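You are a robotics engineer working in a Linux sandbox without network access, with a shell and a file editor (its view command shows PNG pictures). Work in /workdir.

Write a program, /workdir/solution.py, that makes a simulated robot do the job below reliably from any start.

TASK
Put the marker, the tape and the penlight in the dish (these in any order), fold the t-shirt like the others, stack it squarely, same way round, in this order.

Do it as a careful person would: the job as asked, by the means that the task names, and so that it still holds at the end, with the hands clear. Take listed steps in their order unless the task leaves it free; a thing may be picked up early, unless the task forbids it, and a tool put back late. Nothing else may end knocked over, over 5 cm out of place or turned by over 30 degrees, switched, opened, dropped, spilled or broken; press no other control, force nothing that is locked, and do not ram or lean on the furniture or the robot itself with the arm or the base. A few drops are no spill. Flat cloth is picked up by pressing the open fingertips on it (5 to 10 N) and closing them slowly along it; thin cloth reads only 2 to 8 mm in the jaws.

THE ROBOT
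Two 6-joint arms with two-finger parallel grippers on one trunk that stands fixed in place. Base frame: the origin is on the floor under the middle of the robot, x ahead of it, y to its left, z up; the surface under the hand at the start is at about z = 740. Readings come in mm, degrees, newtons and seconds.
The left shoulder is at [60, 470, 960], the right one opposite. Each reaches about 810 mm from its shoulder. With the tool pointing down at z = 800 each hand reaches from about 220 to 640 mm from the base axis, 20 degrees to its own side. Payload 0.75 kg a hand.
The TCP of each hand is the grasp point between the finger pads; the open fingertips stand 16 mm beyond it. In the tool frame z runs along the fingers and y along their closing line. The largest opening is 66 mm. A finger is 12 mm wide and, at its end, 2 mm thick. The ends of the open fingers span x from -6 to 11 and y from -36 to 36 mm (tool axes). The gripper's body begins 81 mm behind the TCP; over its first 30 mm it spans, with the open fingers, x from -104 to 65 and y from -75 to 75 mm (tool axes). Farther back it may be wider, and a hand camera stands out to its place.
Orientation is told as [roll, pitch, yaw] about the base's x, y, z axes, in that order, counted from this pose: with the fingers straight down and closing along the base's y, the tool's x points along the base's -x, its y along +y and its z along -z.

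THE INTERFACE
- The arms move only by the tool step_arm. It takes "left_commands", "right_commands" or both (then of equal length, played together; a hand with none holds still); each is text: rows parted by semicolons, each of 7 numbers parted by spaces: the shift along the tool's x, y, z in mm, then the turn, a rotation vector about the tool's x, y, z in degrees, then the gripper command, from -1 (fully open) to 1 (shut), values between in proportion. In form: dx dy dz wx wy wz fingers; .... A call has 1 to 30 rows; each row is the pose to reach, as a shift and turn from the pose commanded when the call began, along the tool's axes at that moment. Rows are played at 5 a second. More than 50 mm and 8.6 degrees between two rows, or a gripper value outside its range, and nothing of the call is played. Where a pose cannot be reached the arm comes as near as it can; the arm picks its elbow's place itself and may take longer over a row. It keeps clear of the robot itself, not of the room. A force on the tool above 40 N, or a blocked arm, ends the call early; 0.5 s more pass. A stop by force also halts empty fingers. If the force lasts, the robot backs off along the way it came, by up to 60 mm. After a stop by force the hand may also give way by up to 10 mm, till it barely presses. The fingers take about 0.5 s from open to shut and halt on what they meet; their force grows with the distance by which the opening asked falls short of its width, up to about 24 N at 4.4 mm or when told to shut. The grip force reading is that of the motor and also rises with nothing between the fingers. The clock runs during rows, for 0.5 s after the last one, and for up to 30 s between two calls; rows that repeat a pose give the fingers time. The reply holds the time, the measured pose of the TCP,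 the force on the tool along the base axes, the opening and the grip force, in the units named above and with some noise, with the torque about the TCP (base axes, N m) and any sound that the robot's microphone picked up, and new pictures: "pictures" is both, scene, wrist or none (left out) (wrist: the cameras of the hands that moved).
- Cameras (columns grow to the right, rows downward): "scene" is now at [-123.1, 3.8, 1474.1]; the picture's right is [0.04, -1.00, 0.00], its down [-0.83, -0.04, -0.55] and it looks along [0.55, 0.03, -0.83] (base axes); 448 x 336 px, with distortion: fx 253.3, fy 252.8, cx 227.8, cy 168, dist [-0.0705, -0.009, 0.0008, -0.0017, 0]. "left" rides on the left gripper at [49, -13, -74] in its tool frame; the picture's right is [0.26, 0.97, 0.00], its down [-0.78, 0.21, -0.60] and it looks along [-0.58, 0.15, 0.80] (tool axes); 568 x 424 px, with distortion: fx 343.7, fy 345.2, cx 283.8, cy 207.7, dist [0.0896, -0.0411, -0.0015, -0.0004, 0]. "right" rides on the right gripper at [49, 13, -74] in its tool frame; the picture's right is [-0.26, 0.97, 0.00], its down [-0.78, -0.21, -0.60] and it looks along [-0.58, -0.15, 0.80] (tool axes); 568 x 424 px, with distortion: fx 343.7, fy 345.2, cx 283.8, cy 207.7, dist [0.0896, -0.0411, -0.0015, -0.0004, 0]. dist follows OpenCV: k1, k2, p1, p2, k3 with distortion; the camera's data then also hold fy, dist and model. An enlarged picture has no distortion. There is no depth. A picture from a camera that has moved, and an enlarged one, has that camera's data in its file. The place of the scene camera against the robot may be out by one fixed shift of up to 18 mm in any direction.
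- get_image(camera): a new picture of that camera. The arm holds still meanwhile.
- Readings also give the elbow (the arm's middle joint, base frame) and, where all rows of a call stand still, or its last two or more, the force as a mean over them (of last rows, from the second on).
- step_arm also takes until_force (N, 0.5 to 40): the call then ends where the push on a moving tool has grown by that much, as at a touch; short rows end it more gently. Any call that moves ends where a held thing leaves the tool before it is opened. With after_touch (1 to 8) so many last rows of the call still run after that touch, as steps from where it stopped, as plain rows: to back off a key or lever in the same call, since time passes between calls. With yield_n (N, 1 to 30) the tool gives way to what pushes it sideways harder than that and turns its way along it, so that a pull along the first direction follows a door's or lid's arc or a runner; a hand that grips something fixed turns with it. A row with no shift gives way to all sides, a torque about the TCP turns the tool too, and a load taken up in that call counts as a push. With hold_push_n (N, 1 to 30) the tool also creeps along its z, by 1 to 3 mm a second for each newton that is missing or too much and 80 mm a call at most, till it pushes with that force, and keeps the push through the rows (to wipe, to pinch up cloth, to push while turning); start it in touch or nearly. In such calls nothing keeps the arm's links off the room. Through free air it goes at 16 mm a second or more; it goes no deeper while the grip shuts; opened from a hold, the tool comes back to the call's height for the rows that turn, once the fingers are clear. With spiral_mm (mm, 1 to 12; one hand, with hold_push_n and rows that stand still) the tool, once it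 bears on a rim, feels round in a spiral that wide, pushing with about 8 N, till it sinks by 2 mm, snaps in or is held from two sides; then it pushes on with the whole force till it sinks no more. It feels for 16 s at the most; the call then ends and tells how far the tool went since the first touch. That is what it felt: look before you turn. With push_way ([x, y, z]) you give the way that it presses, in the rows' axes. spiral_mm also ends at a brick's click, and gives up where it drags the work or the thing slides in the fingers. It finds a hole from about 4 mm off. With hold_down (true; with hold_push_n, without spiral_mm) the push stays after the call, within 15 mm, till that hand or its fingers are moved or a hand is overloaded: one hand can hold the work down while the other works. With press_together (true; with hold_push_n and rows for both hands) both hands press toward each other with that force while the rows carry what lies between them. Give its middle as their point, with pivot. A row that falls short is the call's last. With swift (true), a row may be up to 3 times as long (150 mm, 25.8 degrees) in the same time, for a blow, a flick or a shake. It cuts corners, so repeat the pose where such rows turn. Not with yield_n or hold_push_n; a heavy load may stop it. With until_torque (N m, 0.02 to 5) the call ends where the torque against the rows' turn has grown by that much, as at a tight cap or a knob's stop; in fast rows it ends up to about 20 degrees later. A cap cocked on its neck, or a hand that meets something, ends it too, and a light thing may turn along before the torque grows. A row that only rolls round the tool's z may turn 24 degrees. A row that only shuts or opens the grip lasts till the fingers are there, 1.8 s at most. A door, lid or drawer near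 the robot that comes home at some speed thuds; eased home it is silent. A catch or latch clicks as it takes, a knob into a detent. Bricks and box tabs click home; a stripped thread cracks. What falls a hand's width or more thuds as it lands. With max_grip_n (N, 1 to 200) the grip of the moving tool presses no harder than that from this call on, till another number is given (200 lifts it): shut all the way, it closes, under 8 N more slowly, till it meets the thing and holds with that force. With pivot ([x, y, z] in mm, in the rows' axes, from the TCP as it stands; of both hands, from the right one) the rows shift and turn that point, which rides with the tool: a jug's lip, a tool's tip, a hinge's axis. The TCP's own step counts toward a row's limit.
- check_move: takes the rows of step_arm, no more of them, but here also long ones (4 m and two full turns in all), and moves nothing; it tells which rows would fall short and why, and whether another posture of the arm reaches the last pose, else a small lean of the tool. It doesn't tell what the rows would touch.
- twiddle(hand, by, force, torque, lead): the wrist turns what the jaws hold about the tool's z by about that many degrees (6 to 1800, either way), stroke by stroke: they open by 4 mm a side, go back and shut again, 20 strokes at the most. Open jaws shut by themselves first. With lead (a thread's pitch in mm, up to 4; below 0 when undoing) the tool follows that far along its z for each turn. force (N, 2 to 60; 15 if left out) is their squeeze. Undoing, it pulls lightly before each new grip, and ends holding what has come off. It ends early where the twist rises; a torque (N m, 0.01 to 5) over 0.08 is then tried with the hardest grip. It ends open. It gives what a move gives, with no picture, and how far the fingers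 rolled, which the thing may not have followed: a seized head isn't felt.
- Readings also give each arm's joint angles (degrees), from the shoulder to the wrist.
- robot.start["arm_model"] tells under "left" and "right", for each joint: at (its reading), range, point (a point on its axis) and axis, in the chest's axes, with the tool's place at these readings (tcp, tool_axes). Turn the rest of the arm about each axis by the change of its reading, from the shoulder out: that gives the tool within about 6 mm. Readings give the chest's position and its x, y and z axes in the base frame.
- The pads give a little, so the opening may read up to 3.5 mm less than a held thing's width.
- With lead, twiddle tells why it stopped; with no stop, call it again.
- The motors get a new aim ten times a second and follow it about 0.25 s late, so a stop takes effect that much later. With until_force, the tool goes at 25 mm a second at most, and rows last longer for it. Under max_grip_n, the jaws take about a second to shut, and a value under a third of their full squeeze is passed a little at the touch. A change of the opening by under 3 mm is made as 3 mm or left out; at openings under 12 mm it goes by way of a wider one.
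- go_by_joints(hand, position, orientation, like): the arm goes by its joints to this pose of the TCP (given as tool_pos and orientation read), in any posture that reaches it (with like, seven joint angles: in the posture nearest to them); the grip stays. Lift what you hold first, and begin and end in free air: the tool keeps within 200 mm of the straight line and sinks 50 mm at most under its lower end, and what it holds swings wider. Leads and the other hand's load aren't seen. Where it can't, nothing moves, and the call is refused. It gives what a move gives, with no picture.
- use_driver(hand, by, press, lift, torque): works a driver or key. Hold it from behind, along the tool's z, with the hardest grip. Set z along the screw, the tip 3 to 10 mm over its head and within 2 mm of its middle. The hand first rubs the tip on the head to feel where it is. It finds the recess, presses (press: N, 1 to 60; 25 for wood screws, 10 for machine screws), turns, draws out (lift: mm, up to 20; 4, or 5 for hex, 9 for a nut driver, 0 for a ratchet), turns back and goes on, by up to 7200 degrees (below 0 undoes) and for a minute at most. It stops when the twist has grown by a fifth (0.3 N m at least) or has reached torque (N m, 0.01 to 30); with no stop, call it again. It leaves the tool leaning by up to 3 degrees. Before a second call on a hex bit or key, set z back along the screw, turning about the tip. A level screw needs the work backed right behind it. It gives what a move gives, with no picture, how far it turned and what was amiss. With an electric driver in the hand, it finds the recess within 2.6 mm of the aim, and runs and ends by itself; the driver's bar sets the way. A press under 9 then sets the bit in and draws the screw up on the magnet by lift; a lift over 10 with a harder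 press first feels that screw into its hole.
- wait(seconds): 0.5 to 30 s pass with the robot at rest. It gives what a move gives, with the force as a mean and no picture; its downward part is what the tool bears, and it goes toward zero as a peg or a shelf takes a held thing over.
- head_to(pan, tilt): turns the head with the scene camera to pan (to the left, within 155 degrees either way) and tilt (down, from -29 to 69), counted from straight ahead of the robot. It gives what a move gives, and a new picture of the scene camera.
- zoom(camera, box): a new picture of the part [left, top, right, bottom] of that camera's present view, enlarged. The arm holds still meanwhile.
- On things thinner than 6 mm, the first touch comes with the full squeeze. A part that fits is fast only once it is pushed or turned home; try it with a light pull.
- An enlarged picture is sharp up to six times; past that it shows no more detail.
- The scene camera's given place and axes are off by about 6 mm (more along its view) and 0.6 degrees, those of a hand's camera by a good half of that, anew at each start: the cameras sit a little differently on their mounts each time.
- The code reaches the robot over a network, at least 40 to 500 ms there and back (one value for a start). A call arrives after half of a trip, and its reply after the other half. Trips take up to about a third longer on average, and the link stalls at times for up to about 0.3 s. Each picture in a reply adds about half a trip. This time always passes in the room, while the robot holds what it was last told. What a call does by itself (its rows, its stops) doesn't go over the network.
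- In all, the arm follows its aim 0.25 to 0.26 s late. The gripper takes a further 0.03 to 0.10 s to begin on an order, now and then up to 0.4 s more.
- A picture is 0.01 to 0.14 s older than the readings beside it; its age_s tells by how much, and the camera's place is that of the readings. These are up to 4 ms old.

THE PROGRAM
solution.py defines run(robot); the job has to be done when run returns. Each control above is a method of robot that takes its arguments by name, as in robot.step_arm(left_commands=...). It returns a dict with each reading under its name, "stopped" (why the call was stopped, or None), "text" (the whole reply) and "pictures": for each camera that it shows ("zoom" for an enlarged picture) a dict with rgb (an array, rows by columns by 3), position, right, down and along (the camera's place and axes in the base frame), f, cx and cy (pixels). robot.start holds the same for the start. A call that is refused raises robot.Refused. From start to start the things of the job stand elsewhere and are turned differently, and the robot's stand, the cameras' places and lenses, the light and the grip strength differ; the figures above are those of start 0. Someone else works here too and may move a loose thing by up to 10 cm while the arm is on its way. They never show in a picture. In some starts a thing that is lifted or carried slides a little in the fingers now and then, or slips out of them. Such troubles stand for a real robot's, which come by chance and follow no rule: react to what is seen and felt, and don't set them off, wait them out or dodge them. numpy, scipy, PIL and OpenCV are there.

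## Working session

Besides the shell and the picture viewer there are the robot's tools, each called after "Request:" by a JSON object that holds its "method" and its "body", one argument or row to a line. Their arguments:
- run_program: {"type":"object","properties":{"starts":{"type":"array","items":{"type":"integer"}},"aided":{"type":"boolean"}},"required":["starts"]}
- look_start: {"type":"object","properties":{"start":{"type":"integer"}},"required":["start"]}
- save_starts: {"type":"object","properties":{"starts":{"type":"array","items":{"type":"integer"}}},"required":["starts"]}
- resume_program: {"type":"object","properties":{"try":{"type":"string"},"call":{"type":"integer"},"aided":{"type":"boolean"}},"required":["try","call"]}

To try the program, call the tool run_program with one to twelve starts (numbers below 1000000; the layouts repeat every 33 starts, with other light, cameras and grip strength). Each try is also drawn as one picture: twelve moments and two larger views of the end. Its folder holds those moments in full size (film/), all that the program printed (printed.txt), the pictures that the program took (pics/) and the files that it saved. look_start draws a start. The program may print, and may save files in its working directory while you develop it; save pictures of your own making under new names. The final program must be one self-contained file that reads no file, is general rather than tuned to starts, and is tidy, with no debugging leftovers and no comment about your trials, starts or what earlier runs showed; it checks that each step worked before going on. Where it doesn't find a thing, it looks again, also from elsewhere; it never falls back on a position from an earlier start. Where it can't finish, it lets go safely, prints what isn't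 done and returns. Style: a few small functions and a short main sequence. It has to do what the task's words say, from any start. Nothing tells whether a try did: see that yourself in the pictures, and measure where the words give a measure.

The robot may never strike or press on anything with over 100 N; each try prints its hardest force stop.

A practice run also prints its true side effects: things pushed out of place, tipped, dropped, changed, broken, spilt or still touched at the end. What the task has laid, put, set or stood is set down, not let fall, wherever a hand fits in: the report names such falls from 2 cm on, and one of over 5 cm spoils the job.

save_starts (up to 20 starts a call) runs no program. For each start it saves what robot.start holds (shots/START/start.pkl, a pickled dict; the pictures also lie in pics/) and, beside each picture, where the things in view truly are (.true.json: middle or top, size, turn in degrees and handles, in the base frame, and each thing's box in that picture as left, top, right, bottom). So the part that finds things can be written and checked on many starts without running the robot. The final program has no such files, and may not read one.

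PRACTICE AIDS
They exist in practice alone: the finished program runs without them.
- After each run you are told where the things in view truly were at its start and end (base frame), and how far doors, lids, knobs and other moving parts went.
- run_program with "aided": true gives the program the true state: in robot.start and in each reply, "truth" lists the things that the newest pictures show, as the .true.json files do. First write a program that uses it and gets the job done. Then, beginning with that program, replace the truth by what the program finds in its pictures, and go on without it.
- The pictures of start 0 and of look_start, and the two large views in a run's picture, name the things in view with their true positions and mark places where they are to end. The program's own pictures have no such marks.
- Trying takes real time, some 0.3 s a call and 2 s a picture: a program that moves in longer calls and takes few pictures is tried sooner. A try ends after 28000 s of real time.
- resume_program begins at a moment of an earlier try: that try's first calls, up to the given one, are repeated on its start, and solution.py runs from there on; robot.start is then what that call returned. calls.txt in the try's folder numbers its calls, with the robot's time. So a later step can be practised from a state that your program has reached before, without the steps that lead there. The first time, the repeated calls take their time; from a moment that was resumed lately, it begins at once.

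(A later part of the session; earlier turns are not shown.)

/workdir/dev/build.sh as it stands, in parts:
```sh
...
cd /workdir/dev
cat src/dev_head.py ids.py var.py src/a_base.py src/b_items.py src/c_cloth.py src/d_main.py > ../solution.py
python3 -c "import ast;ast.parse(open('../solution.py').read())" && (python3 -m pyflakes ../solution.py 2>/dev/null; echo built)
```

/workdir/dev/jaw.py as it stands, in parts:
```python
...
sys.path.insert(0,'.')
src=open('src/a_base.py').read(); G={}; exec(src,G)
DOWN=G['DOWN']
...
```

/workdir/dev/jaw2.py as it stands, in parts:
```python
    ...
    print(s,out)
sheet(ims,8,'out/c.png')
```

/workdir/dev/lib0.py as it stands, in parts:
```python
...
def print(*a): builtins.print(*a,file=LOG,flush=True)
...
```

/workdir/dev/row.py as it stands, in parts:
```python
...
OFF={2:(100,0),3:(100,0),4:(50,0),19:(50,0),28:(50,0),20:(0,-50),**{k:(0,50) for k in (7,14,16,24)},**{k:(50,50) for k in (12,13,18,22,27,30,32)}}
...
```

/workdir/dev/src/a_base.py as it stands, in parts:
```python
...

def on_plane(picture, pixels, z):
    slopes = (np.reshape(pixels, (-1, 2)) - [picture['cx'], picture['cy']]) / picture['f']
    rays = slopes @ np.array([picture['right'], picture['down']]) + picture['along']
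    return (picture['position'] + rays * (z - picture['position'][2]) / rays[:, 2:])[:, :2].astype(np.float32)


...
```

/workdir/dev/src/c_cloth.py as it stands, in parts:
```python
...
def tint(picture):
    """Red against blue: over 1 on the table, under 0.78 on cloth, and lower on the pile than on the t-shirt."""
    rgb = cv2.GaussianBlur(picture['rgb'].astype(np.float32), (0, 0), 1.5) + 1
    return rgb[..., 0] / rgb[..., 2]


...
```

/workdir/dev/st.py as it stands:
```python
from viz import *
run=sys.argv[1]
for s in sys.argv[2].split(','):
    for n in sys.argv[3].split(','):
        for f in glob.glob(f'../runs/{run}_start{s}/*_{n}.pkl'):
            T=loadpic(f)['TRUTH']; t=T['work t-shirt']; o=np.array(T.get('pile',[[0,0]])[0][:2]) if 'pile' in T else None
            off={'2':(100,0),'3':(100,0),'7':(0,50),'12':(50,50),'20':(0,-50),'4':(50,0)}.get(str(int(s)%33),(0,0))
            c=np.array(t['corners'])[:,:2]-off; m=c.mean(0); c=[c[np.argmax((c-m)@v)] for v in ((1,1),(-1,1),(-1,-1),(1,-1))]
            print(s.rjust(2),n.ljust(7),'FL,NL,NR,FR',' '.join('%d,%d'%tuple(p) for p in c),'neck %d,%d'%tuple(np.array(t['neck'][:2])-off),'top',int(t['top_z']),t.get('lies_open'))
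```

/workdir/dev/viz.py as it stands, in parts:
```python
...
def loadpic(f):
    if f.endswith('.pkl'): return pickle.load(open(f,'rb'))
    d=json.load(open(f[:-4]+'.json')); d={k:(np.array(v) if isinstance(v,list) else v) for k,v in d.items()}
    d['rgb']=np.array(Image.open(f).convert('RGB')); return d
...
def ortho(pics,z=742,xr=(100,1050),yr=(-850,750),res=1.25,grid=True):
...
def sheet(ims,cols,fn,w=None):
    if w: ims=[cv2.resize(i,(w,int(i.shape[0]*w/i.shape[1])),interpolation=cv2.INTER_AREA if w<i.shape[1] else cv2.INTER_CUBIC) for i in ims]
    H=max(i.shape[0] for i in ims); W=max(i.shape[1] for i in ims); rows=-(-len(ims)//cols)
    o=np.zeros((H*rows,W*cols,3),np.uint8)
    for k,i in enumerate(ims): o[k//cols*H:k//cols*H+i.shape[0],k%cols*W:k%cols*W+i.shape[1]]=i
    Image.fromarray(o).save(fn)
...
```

Request:
{"method": "run_program", "body": {
  "starts": [0,1,5,8,2,7,9,10,11,3,12,20],
  "aided": true
}}

```text
start 0: the program ran to its end; ended at 354 s after 264 calls; force stops 0; side effects: none; picture: runs/018_start0/film.png
truly, at the start (base frame, mm): marker middle [273.0, -326.0, 751.0], turned -13.0 degrees; dish top [314.0, 303.0, 744.0], turned -106.0 degrees; tape middle [431.0, -345.0, 753.0], turned -73.0 degrees; penlight middle [623.0, 333.0, 749.0], turned 114.0 degrees; work t-shirt middle [490.0, -58.0, 750.0], its own corners (two of the hem, then the upper outer ends) [[252.0, -292.0, 742.0], [181.0, 175.0, 750.0], [569.0, 280.0, 747.0], [679.0, -398.0, 744.0]], the middle of its top edge [723.0, -59.0, 742.0], 73% lying open; dish middle [314.0, 303.0, 755.0], turned -106.0 degrees
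truly, at the end (base frame, mm): marker middle [302.0, 272.0, 755.0], turned 167.0 degrees; dish top [313.0, 310.0, 744.0], turned -103.0 degrees; tape middle [365.0, 299.0, 757.0], turned -14.0 degrees; penlight middle [299.0, 350.0, 753.0], turned 168.0 degrees; work t-shirt middle [367.0, -593.0, 795.0], its own corners (two of the hem, then the upper outer ends) [[468.0, -521.0, 804.0], [471.0, -674.0, 791.0], [342.0, -693.0, 787.0], [367.0, -531.0, 784.0]], the middle of its top edge [560.0, -608.0, 781.0], 26% lying open; folded t-shirt middle [382.0, -592.0, 769.0], turned -88.0 degrees; folded t-shirt middle [400.0, -596.0, 749.0], turned -91.0 degrees

start 1: the program ran to its end; ended at 434 s after 290 calls; force stops 0; side effects: none; picture: runs/018_start1/film.png
truly, at the start (base frame, mm): marker middle [333.0, -344.0, 751.0], turned 27.0 degrees; dish top [308.0, 309.0, 744.0], turned -91.0 degrees; tape middle [462.0, -349.0, 753.0], turned -96.0 degrees; penlight middle [543.0, 386.0, 749.0], turned -2.0 degrees; work t-shirt middle [490.0, -58.0, 750.0], its own corners (two of the hem, then the upper outer ends) [[252.0, -292.0, 742.0], [181.0, 175.0, 750.0], [569.0, 280.0, 747.0], [679.0, -398.0, 744.0]], the middle of its top edge [723.0, -59.0, 742.0], 73% lying open; dish middle [308.0, 309.0, 755.0], turned -91.0 degrees
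truly, at the end (base frame, mm): marker middle [295.0, 289.0, 755.0], turned -180.0 degrees; dish top [305.0, 319.0, 744.0], turned -90.0 degrees; tape middle [358.0, 325.0, 757.0], turned 0.0 degrees; penlight middle [280.0, 358.0, 753.0], turned 2.0 degrees; work t-shirt middle [364.0, -589.0, 793.0], its own corners (two of the hem, then the upper outer ends) [[481.0, -488.0, 793.0], [469.0, -653.0, 786.0], [363.0, -574.0, 794.0], [347.0, -513.0, 781.0]], the middle of its top edge [555.0, -594.0, 781.0], 28% lying open; folded t-shirt middle [382.0, -586.0, 769.0], turned -89.0 degrees; folded t-shirt middle [400.0, -592.0, 749.0], turned -91.0 degrees

start 5: the program ran to its end; ended at 341 s after 274 calls; force stops 0; side effects: none; picture: runs/018_start5/film.png
truly, at the start (base frame, mm): marker middle [279.0, -356.0, 751.0], turned 4.0 degrees; dish top [315.0, 272.0, 744.0], turned -83.0 degrees; tape middle [470.0, -362.0, 753.0], turned -109.0 degrees; penlight middle [568.0, 382.0, 749.0], turned -2.0 degrees; work t-shirt middle [490.0, -58.0, 750.0], its own corners (two of the hem, then the upper outer ends) [[252.0, -292.0, 742.0], [181.0, 175.0, 750.0], [569.0, 280.0, 747.0], [679.0, -398.0, 744.0]], the middle of its top edge [723.0, -59.0, 742.0], 73% lying open; dish middle [315.0, 272.0, 755.0], turned -83.0 degrees
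truly, at the end (base frame, mm): marker middle [331.0, 241.0, 755.0], turned -164.0 degrees; dish top [324.0, 280.0, 744.0], turned -76.0 degrees; tape middle [376.0, 292.0, 757.0], turned 12.0 degrees; penlight middle [288.0, 307.0, 753.0], turned 15.0 degrees; work t-shirt middle [370.0, -595.0, 793.0], its own corners (two of the hem, then the upper outer ends) [[485.0, -559.0, 792.0], [472.0, -673.0, 793.0], [378.0, -598.0, 794.0], [360.0, -560.0, 780.0]], the middle of its top edge [560.0, -584.0, 781.0], 28% lying open; folded t-shirt middle [382.0, -586.0, 769.0], turned -89.0 degrees; folded t-shirt middle [400.0, -593.0, 749.0], turned -91.0 degrees

start 8: the program ran to its end; ended at 353 s after 268 calls; force stops 1, the hardest at 41 N; side effects: none; picture: runs/018_start8/film.png
truly, at the start (base frame, mm): marker middle [296.0, -342.0, 751.0], turned -32.0 degrees; dish top [356.0, 277.0, 744.0], turned -100.0 degrees; tape middle [476.0, -343.0, 753.0], turned -84.0 degrees; penlight middle [559.0, 372.0, 749.0], turned -119.0 degrees; work t-shirt middle [490.0, -58.0, 750.0], its own corners (two of the hem, then the upper outer ends) [[252.0, -292.0, 742.0], [181.0, 175.0, 750.0], [569.0, 280.0, 747.0], [679.0, -398.0, 744.0]], the middle of its top edge [723.0, -59.0, 742.0], 73% lying open; dish middle [356.0, 277.0, 755.0], turned -100.0 degrees
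truly, at the end (base frame, mm): marker middle [366.0, 239.0, 755.0], turned 175.0 degrees; dish top [366.0, 282.0, 744.0], turned -94.0 degrees; tape middle [419.0, 271.0, 757.0], turned -5.0 degrees; penlight middle [349.0, 316.0, 753.0], turned 177.0 degrees; work t-shirt middle [366.0, -602.0, 792.0], its own corners (two of the hem, then the upper outer ends) [[483.0, -579.0, 785.0], [467.0, -691.0, 791.0], [415.0, -577.0, 802.0], [337.0, -575.0, 780.0]], the middle of its top edge [556.0, -572.0, 781.0], 28% lying open; folded t-shirt middle [381.0, -589.0, 769.0], turned -86.0 degrees; folded t-shirt middle [398.0, -592.0, 749.0], turned -89.0 degrees

start 2: the program ran to its end; ended at 370 s after 255 calls; force stops 0; side effects: none; picture: runs/018_start2/film.png
truly, at the start (base frame, mm): marker middle [390.0, -339.0, 751.0], turned 3.0 degrees; dish top [413.0, 285.0, 744.0], turned -76.0 degrees; tape middle [511.0, -370.0, 753.0], turned -51.0 degrees; penlight middle [606.0, 350.0, 749.0], turned 158.0 degrees; work t-shirt middle [590.0, -58.0, 750.0], its own corners (two of the hem, then the upper outer ends) [[352.0, -292.0, 742.0], [281.0, 175.0, 750.0], [669.0, 280.0, 747.0], [779.0, -398.0, 744.0]], the middle of its top edge [823.0, -59.0, 742.0], 73% lying open
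truly, at the end (base frame, mm): marker middle [402.0, 261.0, 755.0], turned -176.0 degrees; dish top [402.0, 296.0, 744.0], turned -83.0 degrees; tape middle [454.0, 307.0, 757.0], turned -173.0 degrees; penlight middle [373.0, 334.0, 753.0], turned -169.0 degrees; work t-shirt middle [466.0, -589.0, 793.0], its own corners (two of the hem, then the upper outer ends) [[577.0, -549.0, 784.0], [575.0, -703.0, 791.0], [514.0, -592.0, 793.0], [452.0, -546.0, 780.0]], the middle of its top edge [656.0, -562.0, 781.0], 28% lying open; folded t-shirt middle [482.0, -586.0, 769.0], turned -89.0 degrees; folded t-shirt middle [500.0, -593.0, 749.0], turned -91.0 degrees

start 7: the program ran to its end; ended at 456 s after 268 calls; force stops 0; side effects: none; picture: runs/018_start7/film.png
truly, at the start (base frame, mm): marker middle [269.0, -334.0, 751.0], turned -2.0 degrees; dish top [297.0, 370.0, 744.0], turned -84.0 degrees; tape middle [453.0, -322.0, 753.0], turned -82.0 degrees; penlight middle [487.0, 429.0, 749.0], turned 98.0 degrees; work t-shirt middle [490.0, -8.0, 750.0], its own corners (two of the hem, then the upper outer ends) [[252.0, -242.0, 742.0], [181.0, 225.0, 750.0], [569.0, 330.0, 747.0], [679.0, -348.0, 744.0]], the middle of its top edge [723.0, -9.0, 742.0], 73% lying open; dish middle [297.0, 370.0, 755.0], turned -84.0 degrees
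truly, at the end (base frame, mm): marker middle [308.0, 349.0, 755.0], turned -176.0 degrees; dish top [304.0, 381.0, 744.0], turned -85.0 degrees; tape middle [357.0, 388.0, 757.0], turned 4.0 degrees; penlight middle [282.0, 419.0, 753.0], turned -173.0 degrees; work t-shirt middle [364.0, -538.0, 794.0], its own corners (two of the hem, then the upper outer ends) [[467.0, -506.0, 804.0], [468.0, -613.0, 791.0], [365.0, -534.0, 804.0], [360.0, -514.0, 780.0]], the middle of its top edge [547.0, -514.0, 781.0], 26% lying open; folded t-shirt middle [382.0, -537.0, 769.0], turned -88.0 degrees; folded t-shirt middle [400.0, -543.0, 749.0], turned -91.0 degrees; dish middle [304.0, 381.0, 755.0], turned -85.0 degrees

start 9: the program ran to its end; ended at 417 s after 267 calls; force stops 0; side effects: none; picture: runs/018_start9/film.png
truly, at the start (base frame, mm): marker middle [306.0, -332.0, 751.0], turned -23.0 degrees; dish top [313.0, 294.0, 744.0], turned -98.0 degrees; tape middle [469.0, -342.0, 753.0], turned -92.0 degrees; penlight middle [603.0, 339.0, 749.0], turned 177.0 degrees; work t-shirt middle [490.0, -58.0, 750.0], its own corners (two of the hem, then the upper outer ends) [[252.0, -292.0, 742.0], [181.0, 175.0, 750.0], [569.0, 280.0, 747.0], [679.0, -398.0, 744.0]], the middle of its top edge [723.0, -59.0, 742.0], 73% lying open; dish middle [313.0, 294.0, 755.0], turned -98.0 degrees
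truly, at the end (base frame, mm): marker middle [325.0, 266.0, 755.0], turned -177.0 degrees; dish top [325.0, 304.0, 744.0], turned -90.0 degrees; tape middle [378.0, 304.0, 757.0], turned 1.0 degrees; penlight middle [305.0, 339.0, 753.0], turned -176.0 degrees; work t-shirt middle [365.0, -600.0, 792.0], its own corners (two of the hem, then the upper outer ends) [[486.0, -569.0, 781.0], [459.0, -637.0, 781.0], [324.0, -720.0, 780.0], [346.0, -575.0, 780.0]], the middle of its top edge [559.0, -587.0, 781.0], 28% lying open; folded t-shirt middle [382.0, -586.0, 769.0], turned -89.0 degrees; folded t-shirt middle [400.0, -593.0, 749.0], turned -91.0 degrees

start 10: the program ran to its end; ended at 373 s after 266 calls; force stops 0; side effects: none; picture: runs/018_start10/film.png
truly, at the start (base frame, mm): marker middle [321.0, -360.0, 751.0], turned -7.0 degrees; dish top [308.0, 309.0, 744.0], turned -90.0 degrees; tape middle [455.0, -359.0, 753.0], turned -78.0 degrees; penlight middle [507.0, 360.0, 749.0], turned 9.0 degrees; work t-shirt middle [490.0, -58.0, 750.0], its own corners (two of the hem, then the upper outer ends) [[252.0, -292.0, 742.0], [181.0, 175.0, 750.0], [569.0, 280.0, 747.0], [679.0, -398.0, 744.0]], the middle of its top edge [723.0, -59.0, 742.0], 73% lying open; dish middle [308.0, 309.0, 755.0], turned -90.0 degrees; folded t-shirt middle [382.0, -586.0, 769.0], turned -89.0 degrees; folded t-shirt middle [400.0, -593.0, 749.0], turned -91.0 degrees
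truly, at the end (base frame, mm): marker middle [300.0, 272.0, 755.0], turned 179.0 degrees; dish top [305.0, 313.0, 744.0], turned -91.0 degrees; tape middle [357.0, 312.0, 757.0], turned -4.0 degrees; penlight middle [277.0, 349.0, 753.0], turned -2.0 degrees; work t-shirt middle [371.0, -595.0, 794.0], its own corners (two of the hem, then the upper outer ends) [[487.0, -514.0, 793.0], [469.0, -688.0, 788.0], [415.0, -572.0, 787.0], [372.0, -534.0, 780.0]], the middle of its top edge [560.0, -608.0, 781.0], 28% lying open; folded t-shirt middle [382.0, -586.0, 769.0], turned -89.0 degrees; folded t-shirt middle [400.0, -593.0, 749.0], turned -91.0 degrees

start 11: the program ran to its end; ended at 386 s after 269 calls; force stops 0; side effects: none; picture: runs/018_start11/film.png
truly, at the start (base frame, mm): marker middle [270.0, -320.0, 751.0], turned 10.0 degrees; dish top [323.0, 278.0, 744.0], turned -99.0 degrees; tape middle [450.0, -333.0, 753.0], turned -97.0 degrees; penlight middle [519.0, 427.0, 749.0], turned 70.0 degrees; work t-shirt middle [490.0, -58.0, 750.0], its own corners (two of the hem, then the upper outer ends) [[252.0, -292.0, 742.0], [181.0, 175.0, 750.0], [569.0, 280.0, 747.0], [679.0, -398.0, 744.0]], the middle of its top edge [723.0, -59.0, 742.0], 73% lying open; dish middle [323.0, 278.0, 755.0], turned -99.0 degrees
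truly, at the end (base frame, mm): marker middle [290.0, 253.0, 755.0], turned 160.0 degrees; dish top [310.0, 287.0, 744.0], turned -107.0 degrees; tape middle [359.0, 274.0, 757.0], turned -20.0 degrees; penlight middle [292.0, 331.0, 753.0], turned -19.0 degrees; work t-shirt middle [368.0, -607.0, 794.0], its own corners (two of the hem, then the upper outer ends) [[472.0, -505.0, 803.0], [465.0, -715.0, 792.0], [399.0, -563.0, 788.0], [359.0, -525.0, 786.0]], the middle of its top edge [562.0, -601.0, 781.0], 28% lying open; folded t-shirt middle [381.0, -609.0, 769.0], turned -87.0 degrees; folded t-shirt middle [397.0, -599.0, 749.0], turned -89.0 degrees

start 3: the program ran to its end; ended at 345 s after 264 calls; force stops 0; side effects: none; picture: runs/018_start3/film.png
truly, at the start (base frame, mm): marker middle [372.0, -355.0, 751.0], turned -23.0 degrees; dish top [417.0, 321.0, 744.0], turned -78.0 degrees; tape middle [497.0, -373.0, 753.0], turned -81.0 degrees; penlight middle [583.0, 362.0, 749.0], turned -50.0 degrees; work t-shirt middle [590.0, -58.0, 750.0], its own corners (two of the hem, then the upper outer ends) [[352.0, -292.0, 742.0], [281.0, 175.0, 750.0], [669.0, 280.0, 747.0], [779.0, -398.0, 744.0]], the middle of its top edge [823.0, -59.0, 742.0], 73% lying open; dish middle [417.0, 321.0, 755.0], turned -78.0 degrees
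truly, at the end (base frame, mm): marker middle [429.0, 286.0, 753.0], turned -164.0 degrees; dish top [418.0, 327.0, 744.0], turned -75.0 degrees; tape middle [469.0, 342.0, 757.0], turned 15.0 degrees; penlight middle [379.0, 350.0, 753.0], turned 16.0 degrees; work t-shirt middle [452.0, -560.0, 795.0], its own corners (two of the hem, then the upper outer ends) [[570.0, -447.0, 794.0], [543.0, -617.0, 790.0], [455.0, -541.0, 793.0], [447.0, -530.0, 803.0]], the middle of its top edge [637.0, -545.0, 783.0], 26% lying open; folded t-shirt middle [479.0, -584.0, 769.0], turned -88.0 degrees; folded t-shirt middle [496.0, -589.0, 749.0], turned -90.0 degrees

start 12: the program ran to its end; ended at 388 s after 279 calls; force stops 0; side effects: none; picture: runs/018_start12/film.png
truly, at the start (base frame, mm): marker middle [317.0, -276.0, 751.0], turned 7.0 degrees; dish top [337.0, 365.0, 744.0], turned -93.0 degrees; tape middle [498.0, -295.0, 753.0], turned -96.0 degrees; penlight middle [568.0, 401.0, 749.0], turned -8.0 degrees; work t-shirt middle [540.0, -8.0, 750.0], its own corners (two of the hem, then the upper outer ends) [[302.0, -242.0, 742.0], [231.0, 225.0, 750.0], [619.0, 330.0, 747.0], [729.0, -348.0, 744.0]], the middle of its top edge [773.0, -9.0, 742.0], 73% lying open; dish middle [337.0, 365.0, 755.0], turned -93.0 degrees
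truly, at the end (base frame, mm): marker middle [322.0, 338.0, 755.0], turned 168.0 degrees; dish top [328.0, 373.0, 744.0], turned -100.0 degrees; tape middle [381.0, 367.0, 757.0], turned -12.0 degrees; penlight middle [308.0, 414.0, 753.0], turned -11.0 degrees; work t-shirt middle [415.0, -552.0, 794.0], its own corners (two of the hem, then the upper outer ends) [[526.0, -561.0, 789.0], [532.0, -614.0, 788.0], [411.0, -557.0, 812.0], [405.0, -539.0, 780.0]], the middle of its top edge [602.0, -542.0, 781.0], 25% lying open; folded t-shirt middle [431.0, -540.0, 769.0], turned -89.0 degrees; folded t-shirt middle [449.0, -545.0, 749.0], turned -91.0 degrees; dish middle [328.0, 373.0, 755.0], turned -100.0 degrees

start 20: the program ran to its end; ended at 334 s after 258 calls; force stops 0; side effects: none; picture: runs/018_start20/film.png
truly, at the start (base frame, mm): marker middle [279.0, -379.0, 751.0], turned -5.0 degrees; dish top [302.0, 288.0, 744.0], turned -109.0 degrees; tape middle [401.0, -389.0, 753.0], turned -107.0 degrees; penlight middle [442.0, 269.0, 749.0], turned -94.0 degrees; work t-shirt middle [490.0, -108.0, 750.0], its own corners (two of the hem, then the upper outer ends) [[252.0, -342.0, 742.0], [181.0, 125.0, 750.0], [569.0, 230.0, 747.0], [679.0, -448.0, 744.0]], the middle of its top edge [723.0, -109.0, 742.0], 73% lying open; dish middle [302.0, 288.0, 755.0], turned -109.0 degrees; folded t-shirt middle [382.0, -636.0, 769.0], turned -89.0 degrees
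truly, at the end (base frame, mm): marker middle [280.0, 257.0, 755.0], turned 159.0 degrees; dish top [299.0, 292.0, 744.0], turned -109.0 degrees; tape middle [347.0, 275.0, 757.0], turned -22.0 degrees; penlight middle [281.0, 332.0, 753.0], turned -19.0 degrees; work t-shirt middle [370.0, -614.0, 794.0], its own corners (two of the hem, then the upper outer ends) [[504.0, -515.0, 786.0], [447.0, -736.0, 795.0], [394.0, -600.0, 791.0], [369.0, -561.0, 780.0]], the middle of its top edge [558.0, -637.0, 781.0], 28% lying open; folded t-shirt middle [387.0, -629.0, 769.0], turned -95.0 degrees; folded t-shirt middle [402.0, -642.0, 749.0], turned -97.0 degrees
```

```bash
cd /workdir/dev; python3 row.py 018 0,1,5,8,2,7,9,10,11,3,12,20 flap,end0,end1,end2 8 240; python3 st.py 018 0,1,5,8,2,7,9,10,11,3,12,20 end0,end1,end2 | cut -c1-11,24-; for s in 0 1 5 8 2 7 9 10 11 3 12 20; do echo "$s $(grep -E 'lags' ../runs/018_start$s/log.txt | cut -c13- | sed 's/\.0//g' | tr '\n' '|') $(grep likeness ../runs/018_start$s/log.txt | cut -c17- | tr '\n' '|')"; done; grep -h "limit at" ../runs/018_start*/log.txt | cut -c1-330
```

```text
 0 end0    559,-455 219,-439 207,-688 553,-617 neck 557,-566 top 831 0.26
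 0 end1    557,-471 206,-456 210,-706 555,-671 neck 555,-590 top 830 0.26
 0 end2    560,-497 207,-462 210,-706 571,-687 neck 560,-608 top 828 0.26
 1 end0    554,-461 205,-427 206,-687 534,-707 neck 552,-564 top 823 0.28
 1 end1    545,-457 200,-441 205,-708 544,-712 neck 552,-581 top 821 0.29
 1 end2    546,-466 200,-444 216,-718 547,-720 neck 555,-594 top 823 0.28
 5 end0    554,-443 214,-422 210,-670 570,-609 neck 556,-539 top 825 0.26
 5 end1    560,-466 208,-443 208,-695 508,-718 neck 557,-570 top 822 0.28
 5 end2    550,-461 209,-454 209,-701 528,-719 neck 560,-584 top 820 0.28
 8 end0    568,-489 219,-430 200,-672 521,-669 neck 544,-564 top 827 0.25
 8 end1    565,-489 206,-459 206,-726 528,-734 neck 548,-566 top 818 0.28
 8 end2    571,-496 208,-461 208,-728 544,-721 neck 556,-572 top 819 0.28
 2 end0    555,-448 207,-435 209,-660 524,-738 neck 558,-556 top 820 0.28
 2 end1    548,-440 203,-448 226,-704 523,-739 neck 558,-559 top 822 0.29
 2 end2    548,-459 201,-454 221,-703 523,-739 neck 556,-562 top 822 0.28
 7 end0    554,-452 195,-437 198,-683 537,-613 neck 540,-562 top 829 0.25
 7 end1    554,-460 194,-459 208,-707 534,-616 neck 541,-567 top 828 0.25
 7 end2    554,-463 192,-468 225,-725 467,-714 neck 547,-564 top 826 0.26
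 9 end0    552,-437 218,-438 198,-666 519,-683 neck 556,-546 top 834 0.27
 9 end1    558,-466 212,-458 209,-715 518,-726 neck 559,-587 top 819 0.28
10 end0    548,-436 204,-438 221,-705 518,-670 neck 557,-563 top 834 0.28
10 end1    549,-464 208,-446 219,-711 567,-674 neck 557,-597 top 828 0.28
10 end2    544,-469 207,-455 216,-716 570,-686 neck 560,-608 top 825 0.28
11 end0    563,-472 205,-459 220,-694 548,-658 neck 557,-571 top 830 0.25
11 end1    539,-472 200,-471 209,-728 549,-713 neck 558,-590 top 828 0.28
11 end2    546,-482 200,-477 217,-738 556,-723 neck 562,-601 top 829 0.28
 3 end0    550,-430 204,-436 199,-688 532,-613 neck 537,-551 top 827 0.26
 3 end1    550,-430 204,-436 198,-689 543,-611 neck 539,-551 top 827 0.26
 3 end2    545,-424 198,-435 196,-689 543,-604 neck 537,-545 top 827 0.26
12 end0    558,-467 223,-433 218,-665 519,-693 neck 552,-566 top 826 0.25
12 end1    560,-484 218,-454 208,-685 532,-701 neck 557,-583 top 824 0.25
12 end2    558,-498 216,-458 214,-700 530,-704 neck 552,-592 top 827 0.25
20 end0    559,-446 210,-448 194,-680 542,-612 neck 546,-581 top 828 0.25
20 end1    569,-452 219,-439 192,-668 520,-710 neck 554,-583 top 826 0.28
20 end2    578,-457 229,-428 191,-654 511,-712 neck 558,-587 top 825 0.28
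0  [[-3, -26], [-2, -43]] bulge 2| [[-13, -3], [6, -27]] bulge 5| [[-13, -3], [-26, -33]] bulge 13|  11741 0.97| 10967 0.92|
1  [[7, -43], [8, -15]] bulge 10| [[20, -14], [11, -11]] bulge 15| [[-9, -6], [-6, -10]] bulge 14|  2650 0.99| 11642 0.97| 10921 0.97|
5  [[-1, -40], [13, -61]] bulge -4| [[-9, -12], [10, -12]] bulge 9| [[-5, -17], [1, -9]] bulge 19|  10057 0.98| 8533 0.99|
8  [[7, -47], [-1, -48]] bulge 3| [[10, -1], [18, 11]] bulge 23| [[22, -2], [13, 3]] bulge 21|  7401 0.98| 6833 0.99|
2  [[-4, -50], [10, 10]] bulge 9| [[-9, -18], [7, 9]] bulge 10| [[7, -18], [18, 8]] bulge 15|  6594 0.93| 5769 0.95|
7  [[15, -36], [4, -45]] bulge 5| [[10, -19], [74, -44]] bulge 11| [[-10, -2], [2, -45]] bulge 18|  10269 0.97| 9194 0.97|
9  [[12, -43], [5, -36]] bulge 15| [[-3, -11], [6, -5]] bulge 30|  10639 0.98| 9385 0.97|
10  [[-12, -14], [-1, -48]] bulge 18| [[-12, -10], [1, -20]] bulge 23| [[-11, -6], [-15, -27]] bulge 27|  11777 0.96| 11030 0.98|
11  [[-9, -26], [-2, -33]] bulge 8| [[13, 2], [13, -9]] bulge 19| [[-6, 14], [-21, -6]] bulge 28|  11481 0.97| 10488 0.97|
3  [[11, -35], [15, -59]] bulge 0| [[10, -30], [-12, -54]] bulge 0| [[15, -34], [-3, -46]] bulge -2|  4517 0.9| 3895 0.97|
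12  [[-6, -54], [17, -24]] bulge 5| [[-8, -25], [10, -9]] bulge 5| [[2, -23], [13, -9]] bulge 10|  2510 0.97| 1979 0.99|
20  [[19, -41], [17, -62]] bulge 1| [[17, -52], [14, -5]] bulge 4| [[16, -63], [16, -10]] bulge 3|  7655 0.96| 6751 0.96|
[1879] STOP 297.3 stopped in row 1 (right hand): the force on the tool passed its limit at 41 N (the readings are from after the stop); the commanded pose is now the measured one 2 [] {'right': (array([ 229., -680.,  770.]), array([ 5., -5., 15.]))}
```

View /workdir/dev/out/b.png

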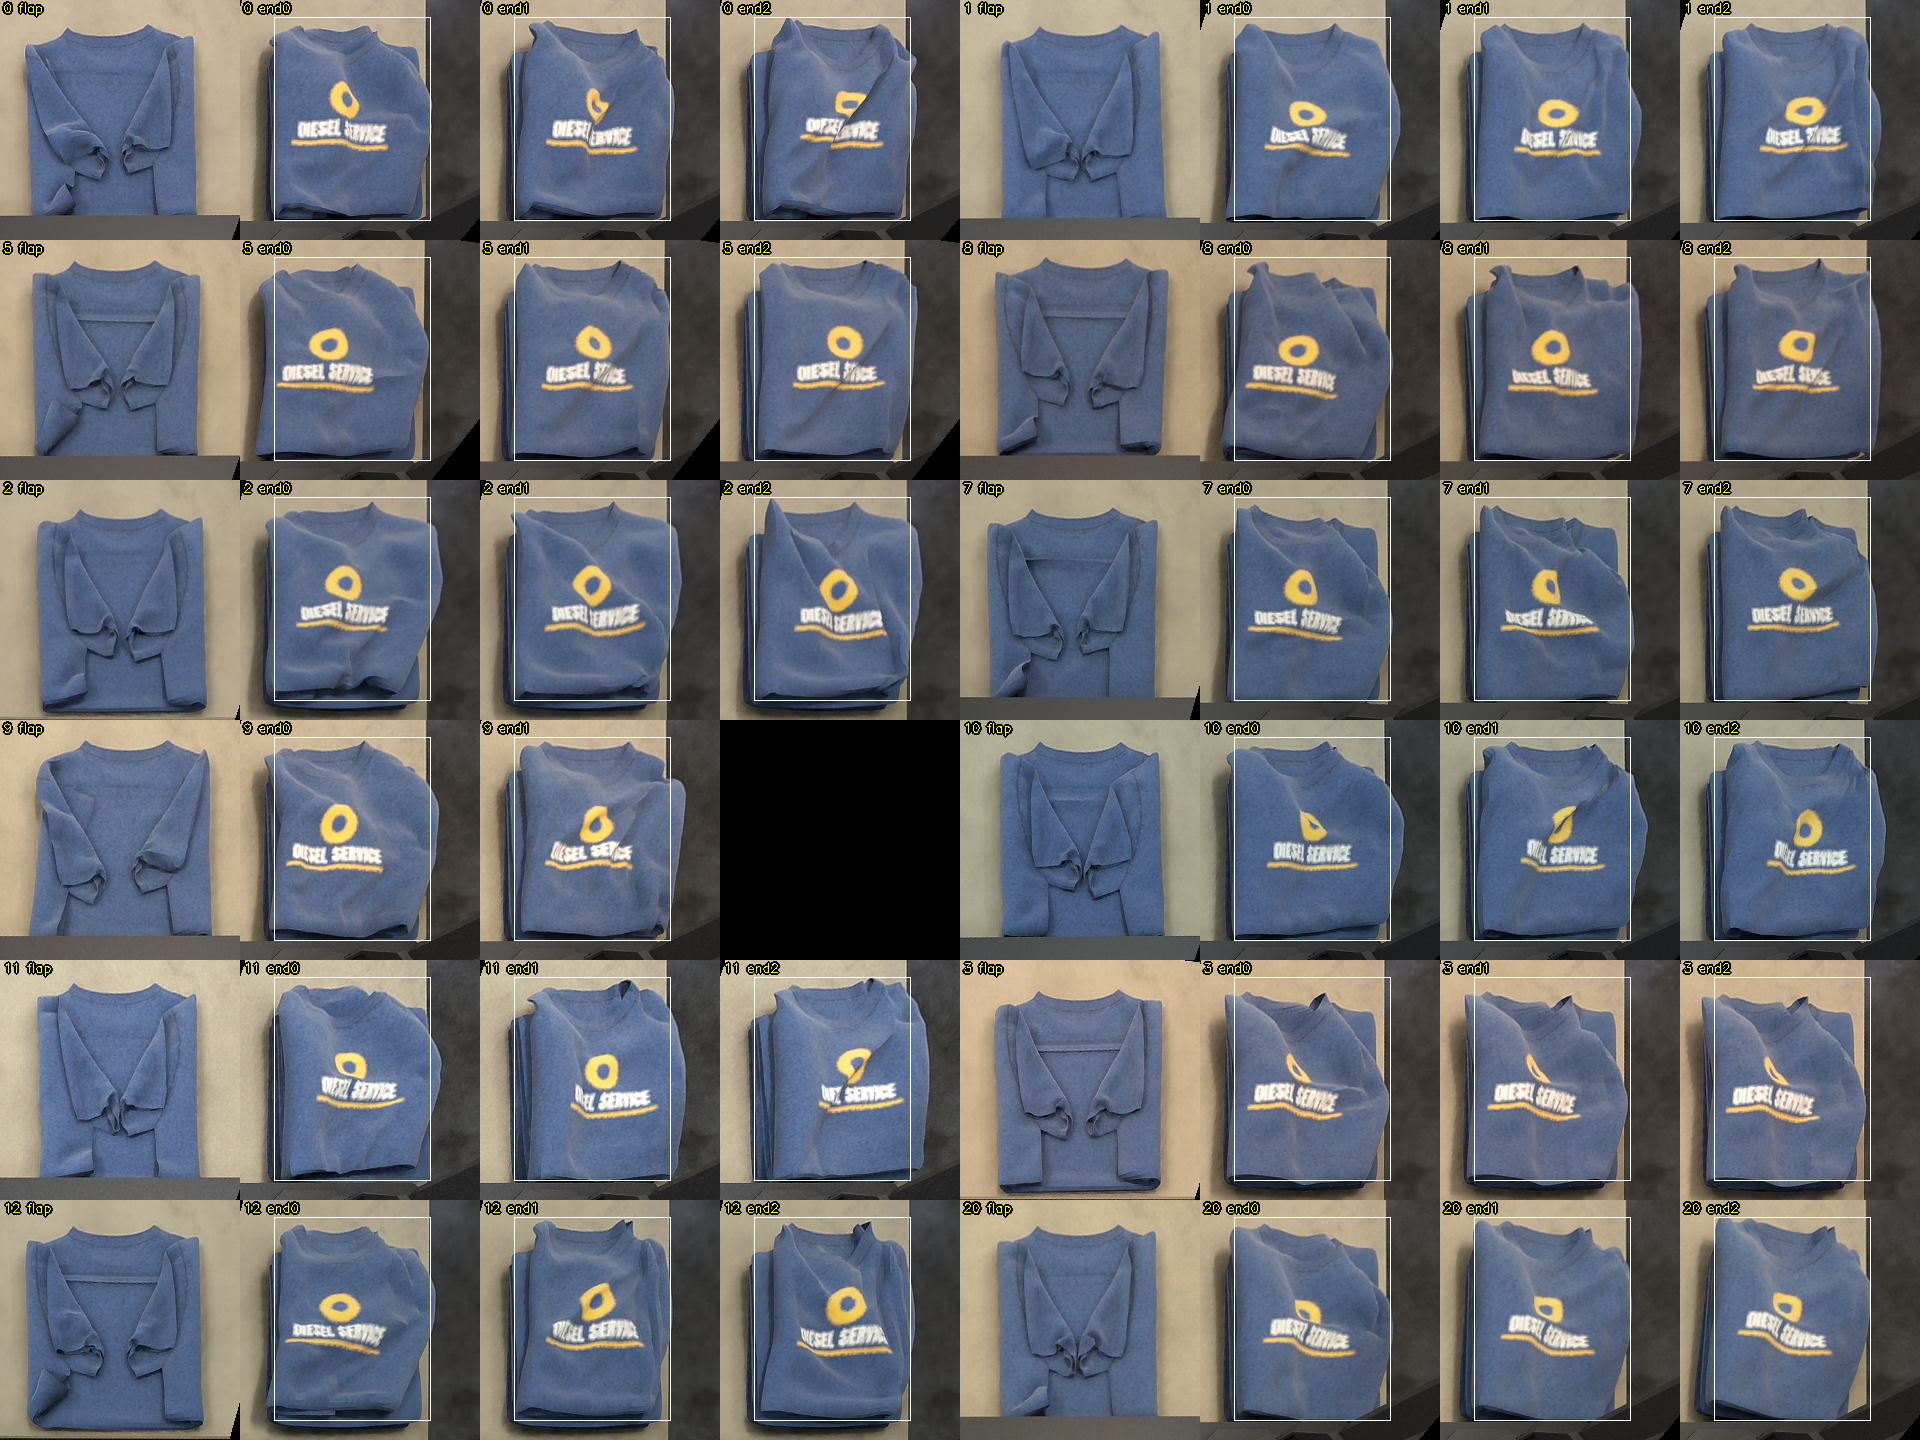

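```bash
cd /workdir/dev; python3 row.py 018 1,5,8,2 dragged,rawturn1,rawturn2,rawturn3,end0,end1 6 320; python3 st.py 018 0,1,5,8,2,7,9,10,11,3,12,20 flap,dragged | cut -c1-11,24-; for s in 5 8 3 7 11 20; do echo "== $s"; sed -n '/end0/,$p' ../runs/018_start$s/log.txt | grep -E "press|pinch|felt" | cut -c8-90 | tr '\n' ' '; echo; done
```

```text
 0 flap    527,92 188,87 191,-200 543,-203 neck 553,-48 top 791 0.32
 0 dragged 560,-207 220,-187 208,-446 571,-445 neck 573,-347 top 818 0.29
 1 flap    531,72 191,73 197,-219 544,-211 neck 553,-73 top 793 0.3
 1 dragged 557,-211 217,-178 207,-451 579,-431 neck 565,-356 top 807 0.27
 5 flap    543,84 203,75 204,-207 545,-217 neck 561,-61 top 797 0.32
 5 dragged 554,-202 216,-200 214,-448 539,-469 neck 562,-354 top 817 0.28
 8 flap    545,85 213,82 221,-213 552,-225 neck 568,-79 top 790 0.32
 8 dragged 564,-207 232,-184 221,-448 541,-479 neck 570,-373 top 816 0.29
 2 flap    526,80 190,69 190,-226 537,-217 neck 548,-73 top 782 0.32
 2 dragged 557,-198 219,-187 203,-449 557,-453 neck 563,-354 top 816 0.28
 7 flap    523,96 186,86 179,-204 534,-212 neck 547,-59 top 806 0.32
 7 dragged 552,-201 214,-189 198,-449 541,-479 neck 563,-357 top 822 0.29
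 9 flap    536,60 201,97 203,-232 550,-226 neck 563,-84 top 795 0.33
 9 dragged 545,-217 210,-171 216,-450 539,-454 neck 555,-362 top 823 0.29
10 flap    544,77 204,76 199,-209 546,-209 neck 560,-68 top 785 0.31
10 dragged 554,-196 213,-189 207,-450 560,-447 neck 565,-339 top 804 0.27
11 flap    539,79 198,73 199,-212 545,-208 neck 557,-62 top 791 0.3
11 dragged 565,-200 224,-179 207,-452 544,-459 neck 570,-342 top 801 0.28
 3 flap    525,92 188,81 194,-211 537,-216 neck 550,-65 top 789 0.32
 3 dragged 541,-189 202,-194 212,-453 553,-453 neck 559,-345 top 820 0.28
12 flap    526,96 198,85 195,-220 538,-213 neck 551,-60 top 803 0.32
12 dragged 545,-203 215,-202 214,-456 543,-473 neck 556,-361 top 822 0.29
20 flap    534,79 195,74 197,-200 545,-203 neck 554,-66 top 796 0.3
20 dragged 535,-182 195,-203 215,-454 559,-449 neck 560,-330 top 803 0.28
== 5
 felt 9 6.7 [-3.1, 2.2, 8.0]  press {'right': ([2.0, -1.8, 7.1], 15.8)}  pinch {'right': 2.9} t 288.6  felt 9 7.0 [-1.5, 1.7, 8.2]  press {'right': ([0.4, -1.1, 6.9], 16.4)}  pinch {'right': 3.4} t 318.7 
== 8
 press {'right': ([1.4, -3.2, 7.3], 38.6)}  pinch {'right': 6.8} t 298.4  press {'right': ([1.1, 0.1, 5.2], 11.9)}  pinch {'right': 4.2} t 310.6  press {'right': ([2.8, 0.1, 8.4], 14.9)}  pinch {'right': 3.6} t 328.7 
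== 3
 felt 11 0.0 [-3.3, 2.7, 4.2]  press {'right': ([2.0, -2.8, 9.6], 13.6)}  pinch {'right': 0.0} t 294.6  felt 11 0.0 [-1.1, 2.7, 4.4]  press {'right': ([3.8, -0.7, 7.2], 11.3)}  pinch {'right': 0.0} t 324.2 
== 7
 felt 10 3.8 [-3.6, 4.2, 14.6]  press {'right': ([3.1, -0.3, 8.6], 19.1)}  pinch {'right': 0.0} t 382.7  felt 10 2.3 [-3.7, 3.1, 9.7]  press {'right': ([2.9, -0.3, 9.3], 26.7)}  pinch {'right': 1.9} t 425.0 
== 11
 press {'right': ([1.8, -0.7, 6.7], 12.8)}  pinch {'right': 3.8} t 325.8  press {'right': ([2.1, -2.5, 7.4], 34.2)}  pinch {'right': 5.0} t 339.0  press {'right': ([2.5, -1.7, 7.2], 14.8)}  pinch {'right': 5.3} t 359.9 
== 20
 press {'right': ([2.0, -2.2, 8.2], 26.1)}  pinch {'right': 0.0} t 276.8  press {'right': ([2.3, -2.7, 7.6], 17.7)}  pinch {'right': 1.9} t 286.6  press {'right': ([2.3, -2.8, 7.6], 29.8)}  pinch {'right': 0.0} t 304.8  press {'right': ([2.8, -2.4, 7.5], 13.1)}  pinch {'right': 0.0} t 313.7 
```

View /workdir/dev/out/b.png

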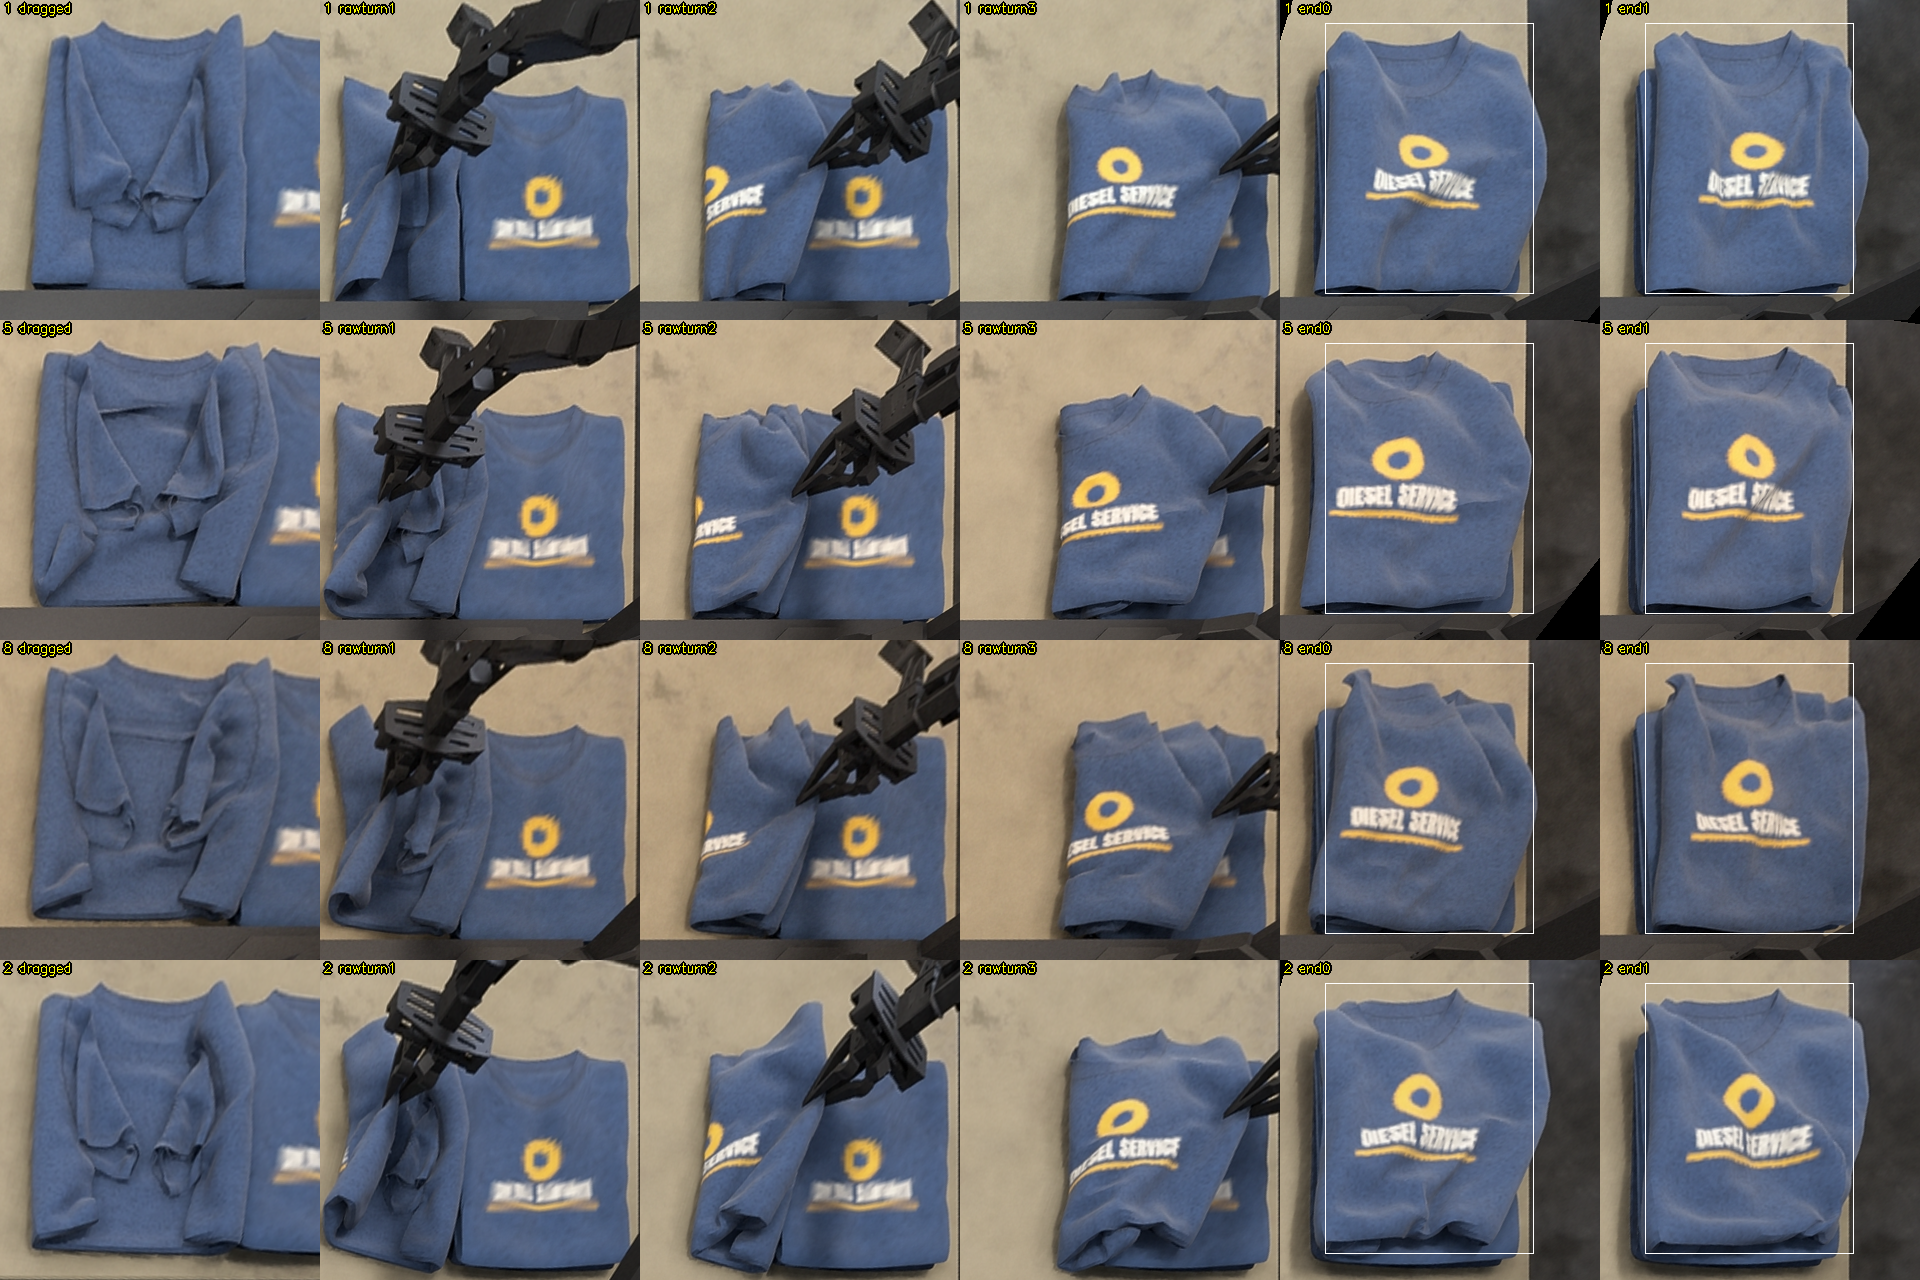

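```bash
cd /workdir/dev; cat > tn.py <<'E'
from row import *
src=open('src/a_base.py').read()+open('src/c_cloth.py').read(); G={}; exec(src,G)
ims=[]
for s in (1,5,8,2,0,11,12,20):
    f=sorted(glob.glob(f'../runs/018_start{s}/*_end1.pkl'))[-1]
    p=loadpic(f); ox,oy=OFF.get(s,(0,0))
    im=ortho([p],z=785,xr=(160+ox,600+ox),yr=(-800+oy,-380+oy),res=1.3,grid=False)
    rgb=cv2.GaussianBlur(im.astype(np.float32),(0,0),1.2)+1; t=rgb[...,0]/rgb[...,2]
    m=np.median(t[t<.78]); v=np.clip((t-m+.12)/.2,0,1)
    ims+= [im,cv2.applyColorMap((v*255).astype(np.uint8),cv2.COLORMAP_TURBO)[...,::-1].copy()]
sheet(ims,6,'out/c.png')
# drift check
for s in (0,1,5,8,2,7,10,11):
    fs=sorted(glob.glob(f'../runs/018_start{s}/*_wpile.pkl')); b=loadpic(fs[0]); out=[]
    for f in fs[1:]:
        c=loadpic(f); tint=G['tint']
        tables = [((tint(p) > 1) & (p['rgb'][..., 0] > 0.6 * np.percentile(p['rgb'][..., 0], 95))).astype(np.float32) for p in (b,c)]
        dr=np.subtract(cv2.minMaxLoc(cv2.matchTemplate(tables[1], tables[0][15:-15, 15:-15], cv2.TM_SQDIFF))[2], 15)
        P=np.r_[G['on_plane'](b,[284,120],740)[0],740]
        out.append((dr.tolist(),np.round(G['project'](c,P)-[284,120],1).tolist()))
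    print(s,out)
E
python3 tn.py
```

```text
0 [([1, 0], [0.7, 0.5]), ([2, 1], [1.5, -0.5]), ([0, -1], [0.3, -1.5])]
1 [([2, 1], [0.8, 0.8]), ([15, -3], [0.4, -4.0]), ([2, -2], [0.9, -3.6])]
5 [([0, 3], [-1.0, 2.9]), ([1, 2], [0.7, 1.8]), ([2, 3], [0.6, 2.7])]
8 [([-2, 0], [-2.2, 0.2]), ([5, 8], [-0.2, 6.3]), ([15, 10], [-1.9, 5.7])]
2 [([-1, 1], [-0.9, 0.6]), ([3, 1], [3.8, -0.2]), ([12, 0], [1.0, 0.5])]
7 [([-3, 2], [-4.4, 1.4]), ([1, 2], [-0.7, 2.3]), ([1, 2], [-1.3, 1.8])]
10 [([2, 4], [1.6, 4.2]), ([3, 3], [1.9, 2.8]), ([1, 1], [1.3, 1.1])]
11 [([-2, 1], [-1.5, 0.3]), ([15, 3], [0.0, 0.5]), ([0, 0], [-0.3, -0.2])]
```

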